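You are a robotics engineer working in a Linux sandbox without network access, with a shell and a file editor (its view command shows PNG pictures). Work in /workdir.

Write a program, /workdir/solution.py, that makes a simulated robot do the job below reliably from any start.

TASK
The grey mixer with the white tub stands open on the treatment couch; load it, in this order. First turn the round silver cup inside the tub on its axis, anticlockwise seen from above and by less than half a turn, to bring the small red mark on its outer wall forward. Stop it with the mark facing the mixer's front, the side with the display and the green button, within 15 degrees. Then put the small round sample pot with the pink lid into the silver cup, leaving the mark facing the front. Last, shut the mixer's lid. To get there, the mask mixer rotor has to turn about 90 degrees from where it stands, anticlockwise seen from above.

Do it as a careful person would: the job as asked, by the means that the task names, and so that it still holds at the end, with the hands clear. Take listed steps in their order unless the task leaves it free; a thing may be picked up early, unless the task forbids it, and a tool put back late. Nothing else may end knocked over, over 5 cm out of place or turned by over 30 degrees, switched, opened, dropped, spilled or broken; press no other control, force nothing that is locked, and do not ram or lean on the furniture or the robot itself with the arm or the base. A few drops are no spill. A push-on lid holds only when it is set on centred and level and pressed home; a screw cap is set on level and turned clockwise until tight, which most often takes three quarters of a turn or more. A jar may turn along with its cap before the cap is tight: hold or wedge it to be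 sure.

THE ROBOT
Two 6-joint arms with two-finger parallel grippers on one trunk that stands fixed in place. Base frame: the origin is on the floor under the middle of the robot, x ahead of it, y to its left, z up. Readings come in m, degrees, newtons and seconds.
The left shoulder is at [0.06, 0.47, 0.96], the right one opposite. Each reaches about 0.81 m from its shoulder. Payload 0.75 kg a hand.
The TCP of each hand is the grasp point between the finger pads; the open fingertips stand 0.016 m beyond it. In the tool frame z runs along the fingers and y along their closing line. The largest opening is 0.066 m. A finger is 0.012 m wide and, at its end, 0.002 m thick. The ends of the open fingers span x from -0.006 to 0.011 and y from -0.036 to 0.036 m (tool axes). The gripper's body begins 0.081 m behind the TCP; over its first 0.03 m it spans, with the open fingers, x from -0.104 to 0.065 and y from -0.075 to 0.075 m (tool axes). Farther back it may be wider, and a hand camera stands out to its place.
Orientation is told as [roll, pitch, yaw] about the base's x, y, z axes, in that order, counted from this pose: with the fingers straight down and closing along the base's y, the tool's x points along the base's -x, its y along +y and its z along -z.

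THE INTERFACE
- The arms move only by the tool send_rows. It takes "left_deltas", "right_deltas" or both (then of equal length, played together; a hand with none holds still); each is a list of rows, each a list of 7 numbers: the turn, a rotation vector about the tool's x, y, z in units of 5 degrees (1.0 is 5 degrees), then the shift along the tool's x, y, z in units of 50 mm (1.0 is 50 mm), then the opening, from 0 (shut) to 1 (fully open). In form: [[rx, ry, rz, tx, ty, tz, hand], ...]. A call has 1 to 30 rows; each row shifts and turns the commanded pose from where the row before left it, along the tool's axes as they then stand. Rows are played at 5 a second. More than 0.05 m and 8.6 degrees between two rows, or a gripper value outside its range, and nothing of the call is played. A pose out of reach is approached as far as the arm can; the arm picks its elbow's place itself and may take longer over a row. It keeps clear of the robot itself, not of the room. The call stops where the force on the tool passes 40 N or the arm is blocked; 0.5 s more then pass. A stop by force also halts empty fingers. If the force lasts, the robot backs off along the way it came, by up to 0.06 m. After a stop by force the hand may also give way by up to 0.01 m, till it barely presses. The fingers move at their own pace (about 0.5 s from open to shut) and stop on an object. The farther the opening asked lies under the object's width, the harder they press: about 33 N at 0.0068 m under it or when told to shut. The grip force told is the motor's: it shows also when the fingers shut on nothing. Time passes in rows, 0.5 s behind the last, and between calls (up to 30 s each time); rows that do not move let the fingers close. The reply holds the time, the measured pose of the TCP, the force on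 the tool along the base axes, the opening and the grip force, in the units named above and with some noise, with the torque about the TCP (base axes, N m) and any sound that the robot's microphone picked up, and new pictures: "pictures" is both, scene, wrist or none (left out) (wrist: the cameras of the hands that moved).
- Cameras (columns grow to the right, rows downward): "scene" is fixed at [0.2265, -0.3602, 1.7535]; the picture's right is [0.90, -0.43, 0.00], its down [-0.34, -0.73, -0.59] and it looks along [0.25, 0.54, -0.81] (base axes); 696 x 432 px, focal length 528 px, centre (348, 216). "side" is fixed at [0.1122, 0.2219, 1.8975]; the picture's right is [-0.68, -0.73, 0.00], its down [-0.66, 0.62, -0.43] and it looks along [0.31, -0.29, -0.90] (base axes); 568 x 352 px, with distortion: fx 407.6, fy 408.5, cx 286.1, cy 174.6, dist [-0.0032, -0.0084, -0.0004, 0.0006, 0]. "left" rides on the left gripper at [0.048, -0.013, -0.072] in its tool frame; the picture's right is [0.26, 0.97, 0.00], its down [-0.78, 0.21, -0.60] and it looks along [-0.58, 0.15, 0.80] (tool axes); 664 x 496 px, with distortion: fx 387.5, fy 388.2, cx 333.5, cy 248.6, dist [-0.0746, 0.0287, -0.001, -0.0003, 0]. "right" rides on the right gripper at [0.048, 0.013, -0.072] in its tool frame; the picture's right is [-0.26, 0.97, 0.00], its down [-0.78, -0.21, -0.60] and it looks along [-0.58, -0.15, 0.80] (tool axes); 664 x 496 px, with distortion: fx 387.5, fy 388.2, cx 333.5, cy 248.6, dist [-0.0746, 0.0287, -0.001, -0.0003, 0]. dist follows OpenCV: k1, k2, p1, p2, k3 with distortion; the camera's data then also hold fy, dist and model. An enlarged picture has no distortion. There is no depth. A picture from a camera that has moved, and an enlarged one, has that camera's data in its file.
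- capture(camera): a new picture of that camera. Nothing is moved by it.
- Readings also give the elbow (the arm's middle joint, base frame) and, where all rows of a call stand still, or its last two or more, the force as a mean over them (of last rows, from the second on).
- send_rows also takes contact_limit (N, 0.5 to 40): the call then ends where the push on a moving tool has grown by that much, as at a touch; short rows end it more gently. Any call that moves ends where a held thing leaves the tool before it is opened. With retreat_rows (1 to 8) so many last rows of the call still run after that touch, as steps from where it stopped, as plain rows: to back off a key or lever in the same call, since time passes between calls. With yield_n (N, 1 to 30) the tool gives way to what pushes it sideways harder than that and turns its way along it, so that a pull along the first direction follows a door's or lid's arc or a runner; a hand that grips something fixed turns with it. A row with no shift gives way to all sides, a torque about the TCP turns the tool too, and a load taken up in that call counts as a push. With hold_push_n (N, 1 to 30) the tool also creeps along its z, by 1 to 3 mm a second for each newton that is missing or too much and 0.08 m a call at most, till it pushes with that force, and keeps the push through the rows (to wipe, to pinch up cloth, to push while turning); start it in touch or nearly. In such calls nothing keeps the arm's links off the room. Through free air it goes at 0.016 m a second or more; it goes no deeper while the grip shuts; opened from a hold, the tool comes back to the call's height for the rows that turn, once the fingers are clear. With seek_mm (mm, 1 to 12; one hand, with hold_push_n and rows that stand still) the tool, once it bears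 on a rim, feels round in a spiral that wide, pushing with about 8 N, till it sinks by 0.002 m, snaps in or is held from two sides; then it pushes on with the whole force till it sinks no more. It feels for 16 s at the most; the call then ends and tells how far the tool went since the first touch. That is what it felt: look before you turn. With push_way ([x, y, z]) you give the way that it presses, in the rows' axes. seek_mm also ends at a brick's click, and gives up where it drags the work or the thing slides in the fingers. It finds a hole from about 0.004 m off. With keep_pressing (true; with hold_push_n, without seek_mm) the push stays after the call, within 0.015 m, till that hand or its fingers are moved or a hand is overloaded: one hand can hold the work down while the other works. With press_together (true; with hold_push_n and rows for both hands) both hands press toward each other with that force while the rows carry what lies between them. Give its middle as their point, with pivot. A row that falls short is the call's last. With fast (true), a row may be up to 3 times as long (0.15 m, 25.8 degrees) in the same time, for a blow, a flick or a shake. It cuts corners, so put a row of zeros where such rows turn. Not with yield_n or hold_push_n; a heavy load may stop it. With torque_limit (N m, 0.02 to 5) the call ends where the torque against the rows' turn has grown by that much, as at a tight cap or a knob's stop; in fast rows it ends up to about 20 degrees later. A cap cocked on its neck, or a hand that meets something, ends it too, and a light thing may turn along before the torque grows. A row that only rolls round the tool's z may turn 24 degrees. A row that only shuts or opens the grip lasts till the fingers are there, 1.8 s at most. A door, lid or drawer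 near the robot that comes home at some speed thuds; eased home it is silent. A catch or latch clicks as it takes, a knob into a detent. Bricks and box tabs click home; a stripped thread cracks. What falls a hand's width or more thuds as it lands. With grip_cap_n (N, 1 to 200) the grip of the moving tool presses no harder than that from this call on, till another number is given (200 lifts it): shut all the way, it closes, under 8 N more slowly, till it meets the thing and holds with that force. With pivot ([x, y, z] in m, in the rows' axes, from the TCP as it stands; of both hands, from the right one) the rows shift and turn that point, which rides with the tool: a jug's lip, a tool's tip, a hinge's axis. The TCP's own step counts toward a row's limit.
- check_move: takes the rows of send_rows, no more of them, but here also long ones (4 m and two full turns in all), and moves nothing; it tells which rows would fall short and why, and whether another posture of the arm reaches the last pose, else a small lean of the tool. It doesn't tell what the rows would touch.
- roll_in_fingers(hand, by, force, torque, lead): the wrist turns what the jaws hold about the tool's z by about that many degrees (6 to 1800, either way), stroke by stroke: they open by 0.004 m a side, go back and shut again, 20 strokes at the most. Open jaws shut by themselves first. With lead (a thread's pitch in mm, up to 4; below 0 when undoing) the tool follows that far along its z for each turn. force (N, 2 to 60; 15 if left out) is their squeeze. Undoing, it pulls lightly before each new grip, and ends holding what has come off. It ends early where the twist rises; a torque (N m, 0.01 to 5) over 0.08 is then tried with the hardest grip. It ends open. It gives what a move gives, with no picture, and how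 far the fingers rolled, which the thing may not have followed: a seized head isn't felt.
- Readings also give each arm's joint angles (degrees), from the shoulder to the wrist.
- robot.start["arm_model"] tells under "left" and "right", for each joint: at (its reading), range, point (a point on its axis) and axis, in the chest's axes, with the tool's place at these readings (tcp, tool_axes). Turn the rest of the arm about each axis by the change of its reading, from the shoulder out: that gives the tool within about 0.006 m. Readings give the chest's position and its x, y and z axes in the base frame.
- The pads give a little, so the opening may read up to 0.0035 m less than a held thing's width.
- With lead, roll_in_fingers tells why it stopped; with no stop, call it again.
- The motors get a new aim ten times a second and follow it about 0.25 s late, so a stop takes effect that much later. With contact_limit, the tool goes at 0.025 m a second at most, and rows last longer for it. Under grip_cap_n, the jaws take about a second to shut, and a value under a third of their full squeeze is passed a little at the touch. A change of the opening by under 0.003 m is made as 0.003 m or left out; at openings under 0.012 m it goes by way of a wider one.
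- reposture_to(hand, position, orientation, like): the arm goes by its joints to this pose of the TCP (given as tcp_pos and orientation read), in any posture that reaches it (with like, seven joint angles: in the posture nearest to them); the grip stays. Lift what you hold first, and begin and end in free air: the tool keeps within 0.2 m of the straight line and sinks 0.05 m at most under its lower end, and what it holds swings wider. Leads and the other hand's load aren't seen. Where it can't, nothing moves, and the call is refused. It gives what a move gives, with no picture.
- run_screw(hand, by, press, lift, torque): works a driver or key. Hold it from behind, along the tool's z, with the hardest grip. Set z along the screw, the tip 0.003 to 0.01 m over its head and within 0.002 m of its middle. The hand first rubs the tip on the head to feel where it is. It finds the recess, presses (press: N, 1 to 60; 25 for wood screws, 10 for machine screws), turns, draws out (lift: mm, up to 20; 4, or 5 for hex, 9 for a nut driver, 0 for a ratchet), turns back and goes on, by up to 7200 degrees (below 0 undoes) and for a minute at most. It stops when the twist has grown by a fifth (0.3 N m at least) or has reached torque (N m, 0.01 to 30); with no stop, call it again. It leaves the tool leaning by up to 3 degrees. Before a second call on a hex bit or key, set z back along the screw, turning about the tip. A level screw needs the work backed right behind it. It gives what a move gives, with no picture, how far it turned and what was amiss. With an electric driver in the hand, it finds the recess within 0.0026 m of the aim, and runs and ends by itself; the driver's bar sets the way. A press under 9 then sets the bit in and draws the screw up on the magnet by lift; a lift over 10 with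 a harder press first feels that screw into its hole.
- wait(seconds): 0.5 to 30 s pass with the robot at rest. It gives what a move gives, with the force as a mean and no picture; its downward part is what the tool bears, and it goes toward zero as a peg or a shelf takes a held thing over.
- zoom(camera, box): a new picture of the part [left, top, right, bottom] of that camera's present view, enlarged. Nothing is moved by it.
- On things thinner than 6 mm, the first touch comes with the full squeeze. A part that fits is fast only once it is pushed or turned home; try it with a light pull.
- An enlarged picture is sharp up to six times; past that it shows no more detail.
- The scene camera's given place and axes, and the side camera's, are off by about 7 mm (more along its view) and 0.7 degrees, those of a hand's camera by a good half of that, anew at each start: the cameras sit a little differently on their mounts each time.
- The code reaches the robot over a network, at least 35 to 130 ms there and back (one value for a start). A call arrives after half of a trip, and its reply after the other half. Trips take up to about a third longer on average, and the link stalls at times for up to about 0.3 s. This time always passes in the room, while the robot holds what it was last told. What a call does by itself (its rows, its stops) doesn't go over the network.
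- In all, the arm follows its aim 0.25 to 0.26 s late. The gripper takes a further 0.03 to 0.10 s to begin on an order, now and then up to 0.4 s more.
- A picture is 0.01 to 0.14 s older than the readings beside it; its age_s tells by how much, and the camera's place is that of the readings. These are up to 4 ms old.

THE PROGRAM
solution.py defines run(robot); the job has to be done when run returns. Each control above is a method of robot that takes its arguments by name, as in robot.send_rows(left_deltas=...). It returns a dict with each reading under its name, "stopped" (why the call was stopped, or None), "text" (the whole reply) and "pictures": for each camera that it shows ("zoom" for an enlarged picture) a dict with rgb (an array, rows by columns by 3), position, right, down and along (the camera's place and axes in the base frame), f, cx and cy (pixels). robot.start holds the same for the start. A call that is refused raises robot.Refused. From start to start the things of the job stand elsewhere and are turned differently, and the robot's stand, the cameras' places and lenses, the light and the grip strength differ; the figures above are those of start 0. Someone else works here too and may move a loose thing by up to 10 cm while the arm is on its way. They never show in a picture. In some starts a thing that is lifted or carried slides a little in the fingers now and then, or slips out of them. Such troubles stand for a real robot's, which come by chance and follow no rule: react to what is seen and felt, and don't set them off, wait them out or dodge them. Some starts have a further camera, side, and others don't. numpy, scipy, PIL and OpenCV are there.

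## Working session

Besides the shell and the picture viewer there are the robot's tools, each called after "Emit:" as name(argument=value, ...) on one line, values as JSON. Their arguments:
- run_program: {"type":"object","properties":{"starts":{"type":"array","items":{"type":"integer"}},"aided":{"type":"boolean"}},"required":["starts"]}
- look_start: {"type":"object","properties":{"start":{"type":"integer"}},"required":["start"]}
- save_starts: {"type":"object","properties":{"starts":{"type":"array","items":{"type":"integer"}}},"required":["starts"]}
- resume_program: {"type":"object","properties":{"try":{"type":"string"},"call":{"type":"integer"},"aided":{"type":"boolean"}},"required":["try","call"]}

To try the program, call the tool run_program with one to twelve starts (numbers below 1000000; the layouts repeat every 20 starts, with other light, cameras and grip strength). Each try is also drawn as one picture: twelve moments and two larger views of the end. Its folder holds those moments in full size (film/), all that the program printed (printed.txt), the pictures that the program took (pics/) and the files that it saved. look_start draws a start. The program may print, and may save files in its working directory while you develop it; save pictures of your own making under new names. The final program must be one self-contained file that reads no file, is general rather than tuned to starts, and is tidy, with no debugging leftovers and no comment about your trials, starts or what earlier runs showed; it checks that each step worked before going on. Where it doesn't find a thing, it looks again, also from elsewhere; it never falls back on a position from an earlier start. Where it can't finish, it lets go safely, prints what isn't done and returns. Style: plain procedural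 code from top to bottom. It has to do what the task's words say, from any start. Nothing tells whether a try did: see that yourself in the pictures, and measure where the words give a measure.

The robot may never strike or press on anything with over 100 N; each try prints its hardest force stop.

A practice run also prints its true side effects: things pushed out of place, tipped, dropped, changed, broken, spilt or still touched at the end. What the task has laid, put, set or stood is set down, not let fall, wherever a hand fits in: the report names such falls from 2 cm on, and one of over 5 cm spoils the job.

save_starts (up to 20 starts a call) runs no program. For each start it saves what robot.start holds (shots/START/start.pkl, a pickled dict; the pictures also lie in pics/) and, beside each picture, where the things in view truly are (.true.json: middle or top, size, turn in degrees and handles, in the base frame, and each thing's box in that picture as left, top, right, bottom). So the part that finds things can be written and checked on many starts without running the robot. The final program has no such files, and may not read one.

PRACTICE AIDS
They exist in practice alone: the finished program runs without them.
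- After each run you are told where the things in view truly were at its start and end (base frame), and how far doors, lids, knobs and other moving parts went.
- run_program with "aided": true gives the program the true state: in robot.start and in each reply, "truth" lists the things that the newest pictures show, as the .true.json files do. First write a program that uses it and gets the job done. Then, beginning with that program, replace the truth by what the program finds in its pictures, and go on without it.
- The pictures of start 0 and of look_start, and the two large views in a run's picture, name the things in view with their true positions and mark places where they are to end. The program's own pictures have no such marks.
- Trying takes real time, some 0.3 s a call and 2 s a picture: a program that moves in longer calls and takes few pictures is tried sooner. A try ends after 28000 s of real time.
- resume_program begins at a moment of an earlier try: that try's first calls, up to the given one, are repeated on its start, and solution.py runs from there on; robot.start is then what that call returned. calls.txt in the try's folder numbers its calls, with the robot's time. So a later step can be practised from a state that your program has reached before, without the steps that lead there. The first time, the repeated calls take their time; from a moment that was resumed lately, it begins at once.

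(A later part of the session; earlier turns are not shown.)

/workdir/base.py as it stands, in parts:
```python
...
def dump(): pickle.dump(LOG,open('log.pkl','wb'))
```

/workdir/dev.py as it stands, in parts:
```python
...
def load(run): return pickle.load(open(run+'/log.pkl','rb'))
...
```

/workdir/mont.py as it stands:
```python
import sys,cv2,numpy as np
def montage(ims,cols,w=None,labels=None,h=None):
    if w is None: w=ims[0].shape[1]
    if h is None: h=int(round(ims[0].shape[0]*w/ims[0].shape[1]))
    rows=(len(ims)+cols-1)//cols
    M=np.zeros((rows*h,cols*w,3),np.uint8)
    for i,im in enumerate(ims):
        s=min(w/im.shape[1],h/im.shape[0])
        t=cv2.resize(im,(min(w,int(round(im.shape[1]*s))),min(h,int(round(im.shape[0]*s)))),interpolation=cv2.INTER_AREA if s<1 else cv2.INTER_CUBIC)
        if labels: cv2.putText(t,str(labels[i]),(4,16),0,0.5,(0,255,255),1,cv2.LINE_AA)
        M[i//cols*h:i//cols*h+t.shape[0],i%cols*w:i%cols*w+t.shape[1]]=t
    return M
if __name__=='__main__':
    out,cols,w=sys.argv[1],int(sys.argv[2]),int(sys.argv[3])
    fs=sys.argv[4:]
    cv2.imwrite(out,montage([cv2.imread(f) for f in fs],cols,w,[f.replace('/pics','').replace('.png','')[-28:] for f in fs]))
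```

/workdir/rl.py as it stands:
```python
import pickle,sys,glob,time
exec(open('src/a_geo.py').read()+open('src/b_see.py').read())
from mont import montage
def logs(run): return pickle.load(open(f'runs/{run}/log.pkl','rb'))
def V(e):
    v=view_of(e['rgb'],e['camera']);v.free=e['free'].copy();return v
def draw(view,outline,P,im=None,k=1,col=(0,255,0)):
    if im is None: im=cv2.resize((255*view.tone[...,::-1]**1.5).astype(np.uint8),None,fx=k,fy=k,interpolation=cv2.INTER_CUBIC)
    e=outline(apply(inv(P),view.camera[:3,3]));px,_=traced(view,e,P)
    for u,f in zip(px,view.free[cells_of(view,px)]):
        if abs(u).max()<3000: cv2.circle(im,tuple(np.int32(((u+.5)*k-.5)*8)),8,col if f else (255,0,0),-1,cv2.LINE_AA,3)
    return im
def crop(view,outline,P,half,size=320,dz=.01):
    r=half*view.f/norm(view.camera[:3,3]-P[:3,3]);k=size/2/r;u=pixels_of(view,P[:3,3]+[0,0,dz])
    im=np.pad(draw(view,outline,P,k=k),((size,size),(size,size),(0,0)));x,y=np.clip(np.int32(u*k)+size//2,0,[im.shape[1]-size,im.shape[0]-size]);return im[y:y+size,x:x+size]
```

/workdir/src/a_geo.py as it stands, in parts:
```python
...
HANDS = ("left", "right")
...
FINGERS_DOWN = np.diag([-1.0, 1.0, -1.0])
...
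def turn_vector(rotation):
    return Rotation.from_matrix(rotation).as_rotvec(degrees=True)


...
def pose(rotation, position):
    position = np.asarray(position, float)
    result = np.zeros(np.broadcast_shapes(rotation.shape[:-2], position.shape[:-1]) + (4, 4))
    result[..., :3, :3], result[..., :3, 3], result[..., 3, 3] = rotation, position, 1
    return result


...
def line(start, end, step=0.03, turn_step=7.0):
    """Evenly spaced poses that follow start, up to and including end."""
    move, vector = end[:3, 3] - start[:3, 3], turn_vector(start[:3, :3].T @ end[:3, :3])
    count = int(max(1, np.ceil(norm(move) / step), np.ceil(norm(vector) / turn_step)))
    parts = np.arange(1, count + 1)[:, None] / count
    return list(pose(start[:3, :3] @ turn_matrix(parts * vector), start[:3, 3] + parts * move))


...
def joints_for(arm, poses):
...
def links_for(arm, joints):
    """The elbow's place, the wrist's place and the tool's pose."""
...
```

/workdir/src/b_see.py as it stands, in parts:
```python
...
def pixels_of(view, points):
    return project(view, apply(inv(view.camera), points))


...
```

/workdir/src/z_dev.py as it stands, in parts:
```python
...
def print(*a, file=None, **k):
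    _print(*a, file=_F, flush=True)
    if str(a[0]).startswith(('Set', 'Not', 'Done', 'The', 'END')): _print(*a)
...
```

```bash
cd /workdir && grep -n -A32 'CARRY' runs/007_start10/full.txt | head -60 | cut -c1-260; ls runs/007_start10/film
```

```text
34:CARRY left 5.2 lean  0@ 180 hd 270 cl  6 b135 r  25 z0.766 -> lean  5@ 140 hd 140 cl 11 b113 r 135 z0.825 None
35-      #34 t61.8 l n5 [0.2724, 0.3749, 0.8545] F [2.9, -2.8, 7.0] g 0.056 0.0 q [23, -8, 0, 143, 1, 44, -21] R 269.8  
36-POT #35 [0.2691, 0.3775, 0.7499] [0.267, 0.376, 0.749] 0 ['32/0.62p']
37-      #36 t63.4 l n4 [0.2703, 0.3746, 0.8082] F [3.6, -0.9, 7.3] g 0.056 0.1 q [23, 0, 0, 146, 1, 31, -22] R 269.8  
38-      #37 t64.2 l n1 [0.268, 0.373, 0.8071] F [1.4, 0.5, 3.5] g 0.056 0.0 q [23, 0, 0, 146, 2, 31, -23] R 269.8  
39-POT #38 [0.2707, 0.3767, 0.7449] [0.267, 0.376, 0.749] 0 ['38/0.75p']
40-      #39 t66.2 l n4 [0.2721, 0.3715, 0.7827] F [-6.1, 3.2, 3.5] g 0.056 0.1 q [23, 6, 0, 147, 3, 24, -24] R 269.8 stopped in row 4 (left hand): the force on the tool passed its limit at 52 N (the readings are from after the stop); the commanded pose is now
41-Setback (put the sample pot into the cup): the left hand was stopped: stopped in row 4 (left hand): the force on the tool passed its limit at 52 N (the readings are from after the stop); the commanded pose is now the measured one
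42-Traceback (most recent call last):
43-  File "solution.py", line 986, in take_pot
44-    reach(job, hand, grasp @ shift(z=-height), 0.012, 0.0015)
45-    ~~~~~^^^^^^^^^^^^^^^^^^^^^^^^^^^^^^^^^^^^^^^^^^^^^^^^^^^^
46-  File "solution.py", line 1135, in g
47-    r = f(*a, **k)
48-  File "solution.py", line 732, in reach
49-    follow(job, hand, line(where(arm), goal, step))
50-    ~~~~~~^^^^^^^^^^^^^^^^^^^^^^^^^^^^^^^^^^^^^^^^^
51-  File "solution.py", line 719, in follow
52-    raise Setback(f"the {hand} hand was stopped: {stopped}")
53-<run_path>.Setback: the left hand was stopped: stopped in row 4 (left hand): the force on the tool passed its limit at 52 N (the readings are from after the stop); the commanded pose is now the measured one
54-      #40 t67.7 l n4 [0.2717, 0.3716, 0.7828] F [1.1, -0.2, -3.3] g 0.04 0.0 q [23, 6, 0, 147, 3, 24, -23] R 269.8  stops so far: 1, the hardest at 52 N
55-      #41 t69.5 l n6 [0.2644, 0.3742, 0.8568] F [-1.6, -0.3, -12.2] g 0.04 0.2 q [23, -9, 0, 144, 2, 44, -22] R 269.8  stops so far: 1, the hardest at 52 N
56-The left hand could not be cleared: no clear way for the left hand
57-MIXER [0.34 0.27] yaw 45.2 [0.347, 0.276, 0.8] ['0.96', '0.94']
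58-Setback (put the sample pot into the cup): no clear way for the left hand
59-Traceback (most recent call last):
60-  File "solution.py", line 882, in look_into_tub
61-    look_from(job, hand, turn("z", azimuth) @ [0.12, 0, 1.12], [0, 0, CUP_Z])
62-    ~~~~~~~~~^^^^^^^^^^^^^^^^^^^^^^^^^^^^^^^^^^^^^^^^^^^^^^^^^^^^^^^^^^^^^^^^
63-  File "solution.py", line 878, in look_from
64-    travel(job, hand, plan_view(job, hand, eye, target), within=0.015)
65-    ~~~~~~^^^^^^^^^^^^^^^^^^^^^^^^^^^^^^^^^^^^^^^^^^^^^^^^^^^^^^^^^^^^
66-  File "solution.py", line 754, in travel
--
79:CARRY left 5.7 lean  0@ 180 hd 270 cl  5 b136 r  23 z0.764 -> lean  5@ 140 hd 140 cl 11 b113 r 134 z0.825 None
80-      #53 t93.8 l n5 [0.27, 0.3706, 0.8556] F [1.9, -2.1, 7.6] g 0.056 0.0 q [24, -9, 0, 143, 1, 43, -20] R 269.8  stops so far: 1, the hardest at 52 N
81-      #54 t94.5 l n1 [0.2713, 0.3733, 0.8513] F [1.4, -2.5, 7.7] g 0.056 0.0 q [23, -8, 0, 143, 1, 42, -21] R 269.8  stops so far: 1, the hardest at 52 N
82-POT #55 [0.2672, 0.3753, 0.7417] [0.267, 0.376, 0.749] 0 ['39/0.74p']
83-      #56 t96.3 l n5 [0.2698, 0.3744, 0.8032] F [3.6, -1.2, 7.8] g 0.056 0.1 q [23, 1, 0, 146, 2, 30, -21] R 269.8  stops so far: 1, the hardest at 52 N
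84-POT #57 [0.2674, 0.3751, 0.7416] [0.267, 0.376, 0.749] 0 ['35/0.67p']
85-      #58 t98.0 l n4 [0.2725, 0.3726, 0.7808] F [-6.8, 4.1, 4.8] g 0.056 0.0 q [23, 6, 0, 147, 3, 23, -22] R 269.8 stopped in row 4 (left hand): the force on the tool passed its limit at 51 N (the readings are from after the stop); the commanded pose is now
86-Setback (put the sample pot into the cup): the left hand was stopped: stopped in row 4 (left hand): the force on the tool passed its limit at 51 N (the readings are from after the stop); the commanded pose is now the measured one
87-Traceback (most recent call last):
88-  File "solution.py", line 986, in take_pot
89-    reach(job, hand, grasp @ shift(z=-height), 0.012, 0.0015)
90-    ~~~~~^^^^^^^^^^^^^^^^^^^^^^^^^^^^^^^^^^^^^^^^^^^^^^^^^^^^
91-  File "solution.py", line 1135, in g
92-    r = f(*a, **k)
93-  File "solution.py", line 732, in reach
94-    follow(job, hand, line(where(arm), goal, step))
95-    ~~~~~~^^^^^^^^^^^^^^^^^^^^^^^^^^^^^^^^^^^^^^^^^
96-  File "solution.py", line 719, in follow
97-    raise Setback(f"the {hand} hand was stopped: {stopped}")
98-<run_path>.Setback: the left hand was stopped: stopped in row 4 (left hand): the force on the tool passed its limit at 51 N (the readings are from after the stop); the commanded pose is now the measured one
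99-      #59 t99.6 l n4 [0.2727, 0.3724, 0.7808] F [-1.2, 1.7, 7.6] g 0.04 0.1 q [23, 6, 0, 147, 3, 22, -22] R 269.8  stops so far: 2, the hardest at 52 N
100-      #60 t101.4 l n6 [0.2656, 0.3747, 0.854] F [-0.7, 3.0, -10.6] g 0.04 0.1 q [23, -9, 0, 144, 1, 43, -20] R 269.8  stops so far: 2, the hardest at 52 N
101-The left hand could not be cleared: no clear way for the left hand
102-MIXER [0.34 0.27] yaw 45.2 [0.347, 0.276, 0.8] ['0.96', '0.94']
103-Setback (put the sample pot into the cup): no clear way for the left hand
104-Traceback (most recent call last):
00_0s.png
01_7s.png
02_25s.png
03_37s.png
04_49s.png
05_62s.png
06_70s.png
07_80s.png
08_94s.png
09_102s.png
10_110s.png
11_115s.png
```

View /workdir/runs/007_start10/film.png

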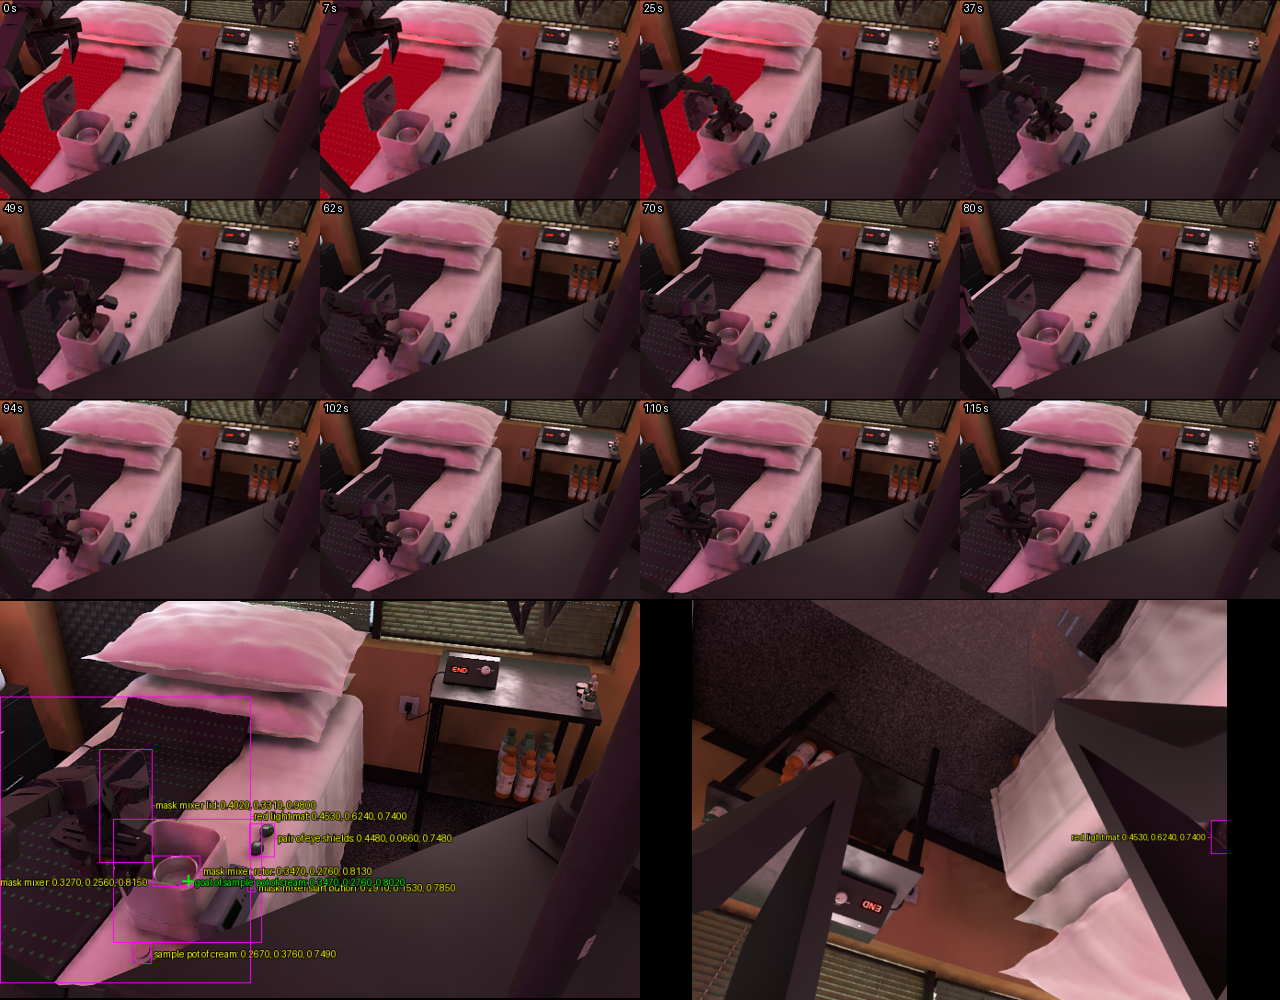

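```bash
cd /workdir && head -c 2500 runs/007_start9/calls.txt; echo; ls runs/007_start9 | grep -v jpg; ls runs/007_start9/pics | head; grep -n '#[0-9]* t' runs/007_start9/full.txt | head -40 | cut -c1-170
```

```text
1 0.5 s capture
2 0.6 s capture
3 8.8 s send_rows
4 12.9 s send_rows
5 13.0 s capture
6 13.5 s zoom
7 18.5 s send_rows
8 19.3 s send_rows
9 19.4 s capture
10 20.9 s send_rows
11 21.1 s capture
12 22.6 s send_rows
13 28.9 s send_rows
14 30.7 s send_rows
15 32.5 s send_rows
16 33.5 s send_rows
17 34.6 s send_rows
18 36.0 s send_rows
19 36.8 s send_rows
20 36.9 s capture
21 38.5 s send_rows
22 39.5 s send_rows
23 40.4 s send_rows
24 41.2 s send_rows
25 47.4 s send_rows
26 49.2 s send_rows
27 50.9 s send_rows
28 51.9 s send_rows
29 52.9 s send_rows
30 54.4 s send_rows
31 54.5 s capture
32 56.1 s send_rows
33 57.3 s send_rows
34 58.2 s send_rows
35 59.0 s send_rows
36 65.2 s send_rows
37 67.0 s send_rows
38 68.7 s send_rows
39 69.7 s send_rows
40 70.8 s send_rows
41 72.2 s send_rows
42 73.0 s send_rows
43 73.8 s send_rows
44 74.7 s send_rows
45 74.9 s capture
46 76.5 s send_rows
47 77.3 s send_rows
48 78.1 s send_rows
49 79.0 s send_rows
50 85.2 s send_rows
51 87.0 s send_rows
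52 88.6 s send_rows
53 89.7 s send_rows
54 90.9 s send_rows
55 92.1 s send_rows
56 95.5 s send_rows
57 95.6 s capture
58 96.2 s zoom
59 101.3 s send_rows
60 102.3 s send_rows
61 102.5 s capture
62 103.8 s send_rows
63 104.0 s capture
64 105.3 s send_rows
65 112.0 s send_rows
66 113.1 s send_rows
67 114.5 s send_rows
68 115.8 s send_rows
69 117.2 s send_rows
70 119.0 s send_rows
71 124.0 s send_rows
72 124.2 s capture
73 124.3 s capture
74 132.4 s send_rows
75 132.6 s capture
76 133.2 s zoom
77 138.0 s send_rows
78 138.1 s capture
79 139.5 s send_rows
80 140.3 s send_rows
81 140.4 s capture
82 141.8 s send_rows
83 142.6 s send_rows
84 143.5 s send_rows
85 144.3 s send_rows
86 150.5 s send_rows
87 152.0 s send_rows
88 153.4 s send_rows
89 154.4 s send_rows
90 155.4 s send_rows
91 156.5 s send_rows
92 157.3 s send_rows
93 157.4 s capture
94 159.0 s send_rows
95 160.2 s send_rows
96 161.0 s send_rows
97 161.9 s send_rows
98 168.1 s send_rows
99 169.5 s send_rows
100 171.1 s send_rows
101 172.2 s send_rows
102 173.2 s send_rows
103 174.5 s send_rows
104 177.4 s send_rows
105 177.5 s capture
106 178.1 s zoom
107 181.8 s send_rows
108 186.1 s send_rows
109 186.2 s capture
110 188.5 s send_rows
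111 188.6 s capture
112 196.0 s send_rows
113 202.8 s send_rows
114 204.4 s send_rows
115 205.2 s send_rows
116 205.3 s capture
117 207.1 s send_rows
118 207.9 s send_rows
119 208.7 s send_rows
120 209.5 s send_rows
121 209.6 s capture
122 211.0 s send_rows
123 211.8 s send_rows
124 214.7 s send_rows
125 2
calls.txt
film
film.png
full.txt
log.pkl
pics
printed.txt
solution.py
000_left.json
000_left.png
000_right.json
000_right.png
000_scene.json
000_scene.png
000_side.json
000_side.png
001_scene.json
001_scene.png
2:      #3 t8.8 l n11 [0.3089, 0.4712, 1.1889] F [11.8, -0.1, 14.3] g 0.066 0.2 q [0, -15, 0, 80, 0, 115, 0] R 180.0  
3:      #4 t12.9 r n16 [0.448, -0.0232, 1.0312] F [-10.1, -14.0, -2.8] g 0.066 0.0 q [52, 27, 0, 63, -11, 59, 140] R 180.0  
7:      #7 t18.5 r n17 [0.4991, -0.0627, 0.9279] F [-18.0, -15.6, -3.9] g 0.04 0.1 q [43, 40, 0, 56, -2, 65, 13] R 180.0  
8:      #8 t19.3 r n1 [0.5001, -0.0666, 0.9245] F [3.5, 4.3, 4.4] g 0.04 0.1 q [43, 40, 0, 57, -2, 65, 12] R 180.0  
10:      #10 t20.9 r n3 [0.5102, -0.0595, 0.8768] F [-17.1, -17.5, -1.6] g 0.04 0.0 q [43, 45, 0, 56, -2, 60, 12] R 180.0  
12:      #12 t22.6 r n4 [0.52, -0.0502, 0.8433] F [-18.1, -16.4, 2.3] g 0.04 0.0 q [43, 50, 0, 52, -2, 58, 12] R 180.0  
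13:      #13 t28.9 r n4 [0.5224, -0.0502, 0.845] F [-13.8, -12.9, 4.7] g 0.0552 0.1 q [43, 51, 0, 52, -2, 58, 12] R 178.8  
14:      #14 t30.7 r n6 [0.5229, -0.0503, 0.8455] F [-15.0, -12.4, 3.1] g 0.0554 0.0 q [40, 50, 0, 52, 7, 58, -15] R 199.6  
15:      #15 t32.5 r n4 [0.5228, -0.0505, 0.8436] F [-20.3, -16.6, 0.7] g 0.0405 0.0 q [40, 51, 0, 52, 7, 59, -15] R 199.7  
16:      #16 t33.5 r n2 [0.5136, -0.0599, 0.851] F [21.4, 18.8, -3.7] g 0.0405 0.0 q [40, 48, 0, 54, 7, 60, -16] R 202.2  
17:      #17 t34.6 r n2 [0.5148, -0.0628, 0.8763] F [22.4, 17.6, -2.0] g 0.0405 0.0 q [39, 45, 0, 55, 7, 61, -16] R 202.2  
18:      #18 t36.0 r n4 [0.5116, -0.0593, 0.8779] F [3.6, 2.2, -5.5] g 0.0405 0.0 q [43, 45, 0, 56, -2, 60, 12] R 202.2  
19:      #19 t36.8 r n1 [0.5107, -0.058, 0.8782] F [-3.0, -3.3, -4.8] g 0.0405 0.1 q [43, 45, 0, 56, -2, 60, 12] R 202.2  
21:      #21 t38.5 r n4 [0.5232, -0.0466, 0.8631] F [-19.0, -16.8, 1.1] g 0.0405 0.0 q [43, 49, 0, 51, -3, 59, 12] R 202.2  
22:      #22 t39.5 r n2 [0.5231, -0.0477, 0.845] F [-13.8, -12.3, 0.8] g 0.0405 0.0 q [43, 51, 0, 51, -3, 58, 12] R 202.2  
23:      #23 t40.4 r n1 [0.5227, -0.0482, 0.8431] F [2.2, 3.2, 5.1] g 0.0405 0.1 q [43, 51, 0, 51, -2, 58, 12] R 202.2  
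24:      #24 t41.2 r n1 [0.5227, -0.0487, 0.8431] F [22.9, 21.5, 8.4] g 0.0405 0.2 q [43, 51, 0, 52, -2, 58, 12] R 202.2  
25:      #25 t47.4 r n4 [0.523, -0.0497, 0.8437] F [14.7, 13.7, 6.3] g 0.0529 0.1 q [43, 50, 0, 52, -2, 58, 12] R 202.2  
26:      #26 t49.2 r n6 [0.5231, -0.0497, 0.8444] F [-9.3, -6.0, -2.3] g 0.0534 0.1 q [40, 50, 0, 52, 7, 58, -15] R 223.2  
27:      #27 t50.9 r n4 [0.5213, -0.0524, 0.8431] F [-1.4, -0.6, 4.1] g 0.0405 0.0 q [40, 50, 0, 52, 7, 59, -16] R 223.6  
28:      #28 t51.9 r n2 [0.5138, -0.0626, 0.8484] F [21.8, 19.1, -4.6] g 0.0403 0.1 q [39, 49, 0, 55, 6, 60, -16] R 228.5  
29:      #29 t52.9 r n2 [0.5144, -0.0638, 0.872] F [7.5, 6.2, -7.0] g 0.0405 0.0 q [39, 46, 0, 55, 6, 61, -15] R 229.3  
31:      #30 t54.4 r n4 [0.512, -0.0587, 0.8781] F [5.7, 3.8, -6.9] g 0.0405 0.1 q [43, 45, 0, 56, -3, 60, 12] R 229.3  
33:      #32 t56.1 r n4 [0.5221, -0.0478, 0.8688] F [-18.2, -16.7, 1.4] g 0.0405 0.1 q [43, 48, 0, 52, -3, 59, 12] R 229.3  
34:      #33 t57.3 r n3 [0.5219, -0.0487, 0.8435] F [-14.6, -11.7, 3.1] g 0.0405 0.1 q [43, 51, 0, 52, -2, 58, 12] R 229.3  
35:      #34 t58.2 r n1 [0.5219, -0.049, 0.8432] F [-20.1, -17.4, -0.1] g 0.0405 0.0 q [43, 51, 0, 52, -2, 58, 12] R 229.3  
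36:      #35 t59.0 r n1 [0.522, -0.0492, 0.8429] F [7.3, 8.5, 8.8] g 0.0405 0.1 q [43, 51, 0, 52, -2, 58, 12] R 229.3  
37:      #36 t65.2 r n4 [0.5225, -0.0494, 0.8431] F [5.3, 5.5, 7.7] g 0.0524 0.1 q [43, 51, 0, 52, -2, 58, 12] R 229.1  
38:      #37 t67.0 r n6 [0.5227, -0.0494, 0.8436] F [-17.0, -13.1, -0.1] g 0.0524 0.0 q [40, 51, 0, 52, 7, 58, -15] R 250.2  
39:      #38 t68.7 r n4 [0.5235, -0.0506, 0.8428] F [-11.7, -9.9, 2.8] g 0.0396 0.1 q [40, 51, 0, 52, 7, 58, -16] R 250.4  
40:      #39 t69.7 r n2 [0.514, -0.0631, 0.8503] F [21.1, 17.8, -3.9] g 0.0396 0.0 q [39, 48, 0, 55, 7, 60, -16] R 253.0  
41:      #40 t70.8 r n2 [0.5156, -0.0645, 0.8724] F [7.5, 6.3, -7.2] g 0.0396 0.1 q [39, 46, 0, 55, 6, 61, -15] R 253.0  
43:      #41 t72.2 r n4 [0.5107, -0.0572, 0.8786] F [-3.1, -2.7, -8.0] g 0.0396 0.0 q [43, 45, 0, 56, -2, 60, 12] R 253.0  
44:      #42 t73.0 r n1 [0.5113, -0.0575, 0.8795] F [-5.0, -5.3, -6.6] g 0.0396 0.0 q [43, 45, 0, 55, -2, 60, 12] R 253.0  
45:      #43 t73.8 r n1 [0.5119, -0.0565, 0.8805] F [-4.5, -5.2, -2.4] g 0.0396 0.1 q [43, 45, 0, 55, -2, 60, 12] R 253.0  
46:      #44 t74.7 r n1 [0.5128, -0.0555, 0.8809] F [8.4, 9.0, 1.1] g 0.0396 0.1 q [43, 45, 0, 55, -2, 60, 12] R 253.0  
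49:      #46 t76.5 r n4 [0.52, -0.0494, 0.8524] F [-18.1, -16.1, 0.8] g 0.0396 0.0 q [43, 49, 0, 52, -2, 59, 12] R 253.0  
50:      #47 t77.3 r n1 [0.523, -0.0488, 0.8433] F [-21.3, -19.4, -0.4] g 0.0396 0.1 q [43, 51, 0, 51, -2, 58, 12] R 253.0  
51:      #48 t78.1 r n1 [0.5232, -0.049, 0.8431] F [5.3, 5.5, 5.6] g 0.0396 0.2 q [43, 51, 0, 51, -2, 58, 12] R 253.0  
52:      #49 t79.0 r n1 [0.5229, -0.0492, 0.8434] F [21.5, 20.3, 7.5] g 0.0396 0.0 q [43, 51, 0, 52, -2, 58, 12] R 253.0  
```

```bash
cd /workdir && cat src/a_geo.py > solution.py && cat >> solution.py <<'E'
import pickle
def run(robot):
    arms={}
    for h in HANDS:
        arms[h]=SimpleNamespace(shoulder=np.add(robot.start["chest position"], robot.start["arm_model"][h]["point"][1]),twist=np.eye(3),offset=np.zeros(3))
    def rd(rep,h): return pose(Rotation.from_euler("xyz", rep[h + "_orientation"], degrees=True).as_matrix() @ FINGERS_DOWN, rep[h + "_tcp_pos"])
    c={h:joints_for(arms[h],rd(robot.start,h)) for h in HANDS}
    log=[]
    def go(tg,n,tag):
        rows={}
        for h in HANDS:
            P=links_for(arms[h],np.linspace(c[h],tg[h],n+1))[2];S=inv(P[:-1])@P[1:]
            rows[h+'_deltas']=[np.r_[turn_vector(s[:3,:3])/5,s[:3,3]/.05,1].tolist() for s in S];c[h]=np.array(tg[h],float)
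        rep=robot.send_rows(**rows)
        for h in HANDS: log.append((tag,h,c[h].copy(),joints_for(arms[h],rd(rep,h)),rep[h+'_joint angles'],rep[h+'_force'],rep['stopped']))
    rng=np.random.default_rng(0)
    for k,q in enumerate([(0,-5,70,0,115,0),(0,35,40,0,60,0),(0,-20,130,0,50,0)]):
        q=np.array(q,float)
        go({h:q for h in HANDS},24,(k,'go'))
        for a in (3,0,-3,-2.5,-2,-1.5,-1,-.5,0,.5,1,3,2.5,2,1.5,1,.5,0,-.5,-1,-3):
            go({h:q+a for h in HANDS},2,(k,'ramp'))
        for _ in range(10):
            d=rng.uniform(-3,3,6);go({h:q+d for h in HANDS},3,(k,'rand'))
    pickle.dump(log,open('fr.pkl','wb'))
E
```

```text
(no output)
```

Emit:
run_program(starts=[0,9,14], aided=true)

```text
start 0: the program ran to its end; ended at 116 s after 96 calls; force stops 0; side effects: none; picture: runs/008_start0/film.png
truly, at the start (base frame, m): mask mixer rotor middle [0.44, -0.1, 0.813], turned to 180.0 degrees (shut 0.0, open 360.0); sample pot of cream middle [0.486, 0.178, 0.749], turned 166.0 degrees; mask mixer rotor cup top [0.44, -0.1, 0.802], turned 90.0 degrees; mask mixer lid middle [0.518, -0.1, 0.98], turned to 85.0 degrees (shut 0.0, open 100.0); mask mixer start button middle [0.314, -0.148, 0.785], slid to -0.0 (shut 0.0, open 0.003); mask mixer middle [0.413, -0.1, 0.815], turned -90.0 degrees
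truly, at the end (base frame, m): mask mixer rotor middle [0.44, -0.1, 0.813], turned to 180.0 degrees (shut 0.0, open 360.0); sample pot of cream middle [0.486, 0.178, 0.749], turned 166.0 degrees; mask mixer rotor cup top [0.44, -0.1, 0.802], turned 90.0 degrees; mask mixer lid middle [0.518, -0.1, 0.98], turned to 85.0 degrees (shut 0.0, open 100.0); pair of eye shields middle [0.535, -0.32, 0.748], turned -90.0 degrees; mask mixer start button middle [0.314, -0.148, 0.785], slid to -0.0 (shut 0.0, open 0.003); mask mixer middle [0.413, -0.1, 0.815], turned -90.0 degrees; mask mixer cord middle [0.525, -0.132, 0.754]
truly, parts that move: mask mixer rotor turns from 0 (shut) to 360 (open) degrees: 180 at the start, 180 to 180 on the way, 180 at the end; mask mixer lid turns from 0 (shut) to 100 (open) degrees: 85 at the start, 85 to 85 on the way, 85 at the end; mask mixer start button slides from 0 (shut) to 3 (open) mm: -0 at the start, -0 to -0 on the way, -0 at the end

start 9: the program ran to its end; ended at 121 s after 96 calls; force stops 0; side effects: none; picture: runs/008_start9/film.png
truly, at the start (base frame, m): mask mixer rotor middle [0.523, -0.042, 0.813], turned to 180.0 degrees (shut 0.0, open 360.0); sample pot of cream middle [0.424, 0.057, 0.749], turned -85.0 degrees; mask mixer rotor cup top [0.523, -0.042, 0.802], turned 135.0 degrees; mask mixer lid middle [0.579, 0.013, 0.98], turned to 85.0 degrees (shut 0.0, open 100.0)
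truly, at the end (base frame, m): mask mixer rotor middle [0.523, -0.042, 0.813], turned to 180.0 degrees (shut 0.0, open 360.0); sample pot of cream middle [0.424, 0.057, 0.749], turned -85.0 degrees; mask mixer rotor cup top [0.523, -0.042, 0.802], turned 135.0 degrees; mask mixer lid middle [0.579, 0.013, 0.98], turned to 85.0 degrees (shut 0.0, open 100.0); mask mixer start button middle [0.468, -0.166, 0.785], slid to -0.0 (shut 0.0, open 0.003); red light mat middle [0.629, 0.306, 0.74], its own corners [[-0.045, 0.677, 0.632], [1.02, -0.392, 0.822], [1.294, -0.122, 0.827], [0.238, 0.959, 0.631]], 87% lying open
truly, parts that move: mask mixer rotor turns from 0 (shut) to 360 (open) degrees: 180 at the start, 180 to 180 on the way, 180 at the end; mask mixer lid turns from 0 (shut) to 100 (open) degrees: 85 at the start, 85 to 85 on the way, 85 at the end; mask mixer start button slides from 0 (shut) to 3 (open) mm: -0 at the start, -0 to -0 on the way, -0 at the end

start 14: the program ran to its end; ended at 117 s after 96 calls; force stops 0; side effects: none; picture: runs/008_start14/film.png
truly, at the start (base frame, m): mask mixer rotor middle [0.49, -0.15, 0.813], turned to 180.0 degrees (shut 0.0, open 360.0); sample pot of cream middle [0.48, 0.13, 0.749], turned 61.0 degrees; mask mixer rotor cup top [0.49, -0.15, 0.802], turned 90.0 degrees; mask mixer lid middle [0.568, -0.15, 0.98], turned to 85.0 degrees (shut 0.0, open 100.0); mask mixer start button middle [0.364, -0.198, 0.785], slid to -0.0 (shut 0.0, open 0.003)
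truly, at the end (base frame, m): mask mixer rotor middle [0.49, -0.15, 0.813], turned to 180.0 degrees (shut 0.0, open 360.0); sample pot of cream middle [0.48, 0.13, 0.749], turned 61.0 degrees; mask mixer rotor cup top [0.49, -0.15, 0.802], turned 90.0 degrees; mask mixer lid middle [0.568, -0.15, 0.98], turned to 85.0 degrees (shut 0.0, open 100.0); mask mixer start button middle [0.364, -0.198, 0.785], slid to -0.0 (shut 0.0, open 0.003); pair of eye shields middle [0.54, -0.37, 0.748], turned -90.0 degrees; mask mixer middle [0.463, -0.15, 0.815], turned -90.0 degrees; mask mixer cord middle [0.575, -0.182, 0.754]
truly, parts that move: mask mixer rotor turns from 0 (shut) to 360 (open) degrees: 180 at the start, 180 to 180 on the way, 180 at the end; mask mixer lid turns from 0 (shut) to 100 (open) degrees: 85 at the start, 85 to 85 on the way, 85 at the end; mask mixer start button slides from 0 (shut) to 3 (open) mm: -0 at the start, -0 to -0 on the way, -0 at the end
```

```bash
cd /workdir && cat > t_fr.py <<'E'
import pickle,numpy as np,cv2
H=150;W=260
im=np.full((H*6,W*6,3),255,np.uint8)
for r,st in enumerate((0,9,14)):
    L=pickle.load(open(f'runs/008_start{st}/fr.pkl','rb'))
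    for hi,h in enumerate(('left','right')):
        E=[e for e in L if e[1]==h];c=np.array([e[2] for e in E]);q=np.array([e[3] for e in E])
        for j in range(6):
            x0,y0=j*W,(2*r+hi)*H
            cv2.line(im,(x0,y0+H//2),(x0+W,y0+H//2),(200,200,200));cv2.rectangle(im,(x0,y0),(x0+W,y0+H),(0,0,0))
            for y in(-1,1):cv2.line(im,(x0,y0+H//2+35*y),(x0+W,y0+H//2+35*y),(230,230,230))
            for k in range(len(E)):
                d=c[k,j]-c[k-1,j]
                cv2.circle(im,(x0+5+int(k*2.6),int(y0+H//2-35*(c[k,j]-q[k,j]))),2,(0,0,255) if d>0 else (255,0,0),-1)
        out=[]
        for p in range(3):
            lag=(c-q)[32*p:32*p+32]
            out.append(np.round((lag[[1,11]].mean(0)-lag[[3,21]].mean(0))/2,2))
        print(st,h,*out)
cv2.imwrite('/tmp/m.png',im)
E
python t_fr.py
```

```text
0 left [0.23 0.76 0.56 0.19 0.28 0.11] [0.08 1.15 0.55 0.29 0.13 0.09] [0.22 0.82 0.49 0.01 0.41 0.25]
0 right [0.   0.73 0.46 0.33 0.27 0.1 ] [0.05 1.25 0.05 0.16 0.41 0.17] [0.08 0.72 0.42 0.3  0.26 0.02]
9 left [0.43 0.66 0.54 0.09 0.42 0.28] [0.23 1.12 0.4  0.07 0.23 0.2 ] [ 0.16  0.7   0.46  0.25  0.41 -0.11]
9 right [0.12 0.93 0.34 0.24 0.43 0.05] [0.18 1.23 0.36 0.11 0.27 0.22] [0.24 0.83 0.43 0.22 0.33 0.28]
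14 left [0.27 0.75 0.44 0.14 0.28 0.19] [0.19 1.25 0.22 0.17 0.3  0.15] [0.17 0.76 0.42 0.25 0.36 0.05]
14 right [0.03 0.86 0.35 0.27 0.33 0.07] [0.06 1.17 0.3  0.13 0.19 0.09] [ 0.01  0.75  0.5   0.36  0.23 -0.07]
```

View /tmp/m.png

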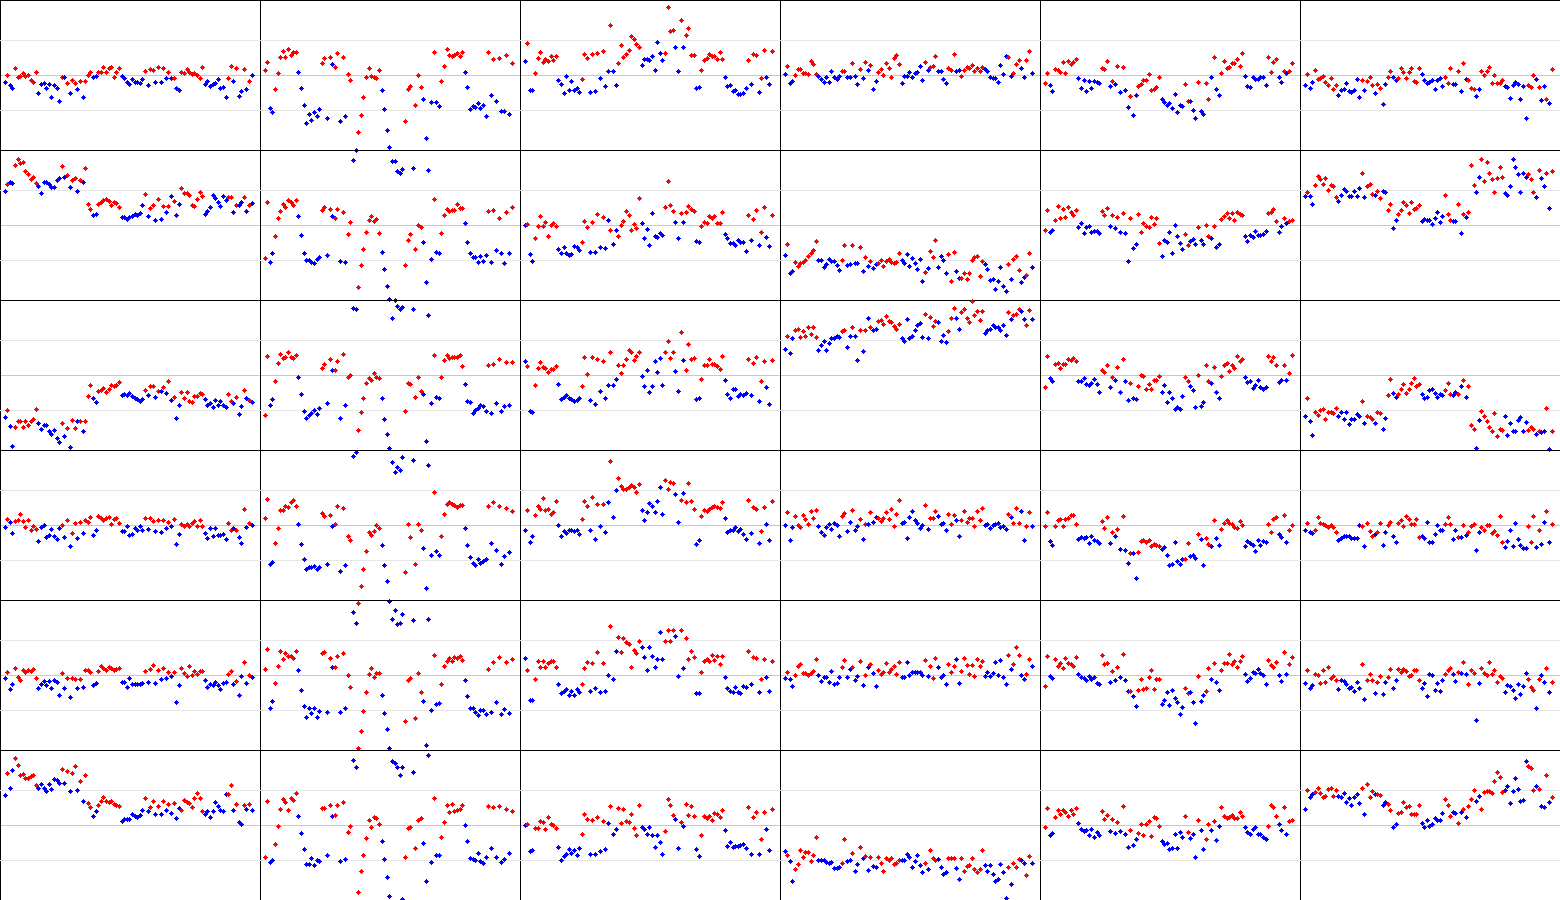

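```bash
cd /workdir && cat > t_pot.py <<'E'
from rl import *
ims=[];lab=[]
for run in ['006_start2','007_start0','007_start9','007_start10']:
    for e in logs(run):
        if e['tag']!='pot': continue
        t=e['truth'].get('sample pot of cream')
        v=V(e)
        P=e['result'] if e['result'] is not None else np.array(t['centre'])-[0,0,.009]
        if e['result'] is None and (t['centre'][2]<.5 or (abs(pixels_of(v,P)-v.centre)>v.centre).any()): continue
        if run=='007_start0' and e['n']>140: continue
        r=.04*v.f/norm(v.camera[:3,3]-P);u=pixels_of(v,P+[0,0,.01])
        im=cv2.getRectSubPix((255*v.tone[...,::-1]**2).astype(np.uint8),(int(2*r),int(2*r)),tuple(map(float,u)))
        ims.append(cv2.resize(im,(200,200),interpolation=cv2.INTER_CUBIC));lab.append(f"{run[2:3]}{run[9:]} #{e['n']} {'none' if e['result'] is None else 'ok' if norm(P[:2]-t['centre'][:2])<.02 else 'FALSE'}")
cv2.imwrite('/tmp/m.png',montage(ims,7,200,lab))
E
OMP_NUM_THREADS=1 python t_pot.py
```

```text
(no output)
```

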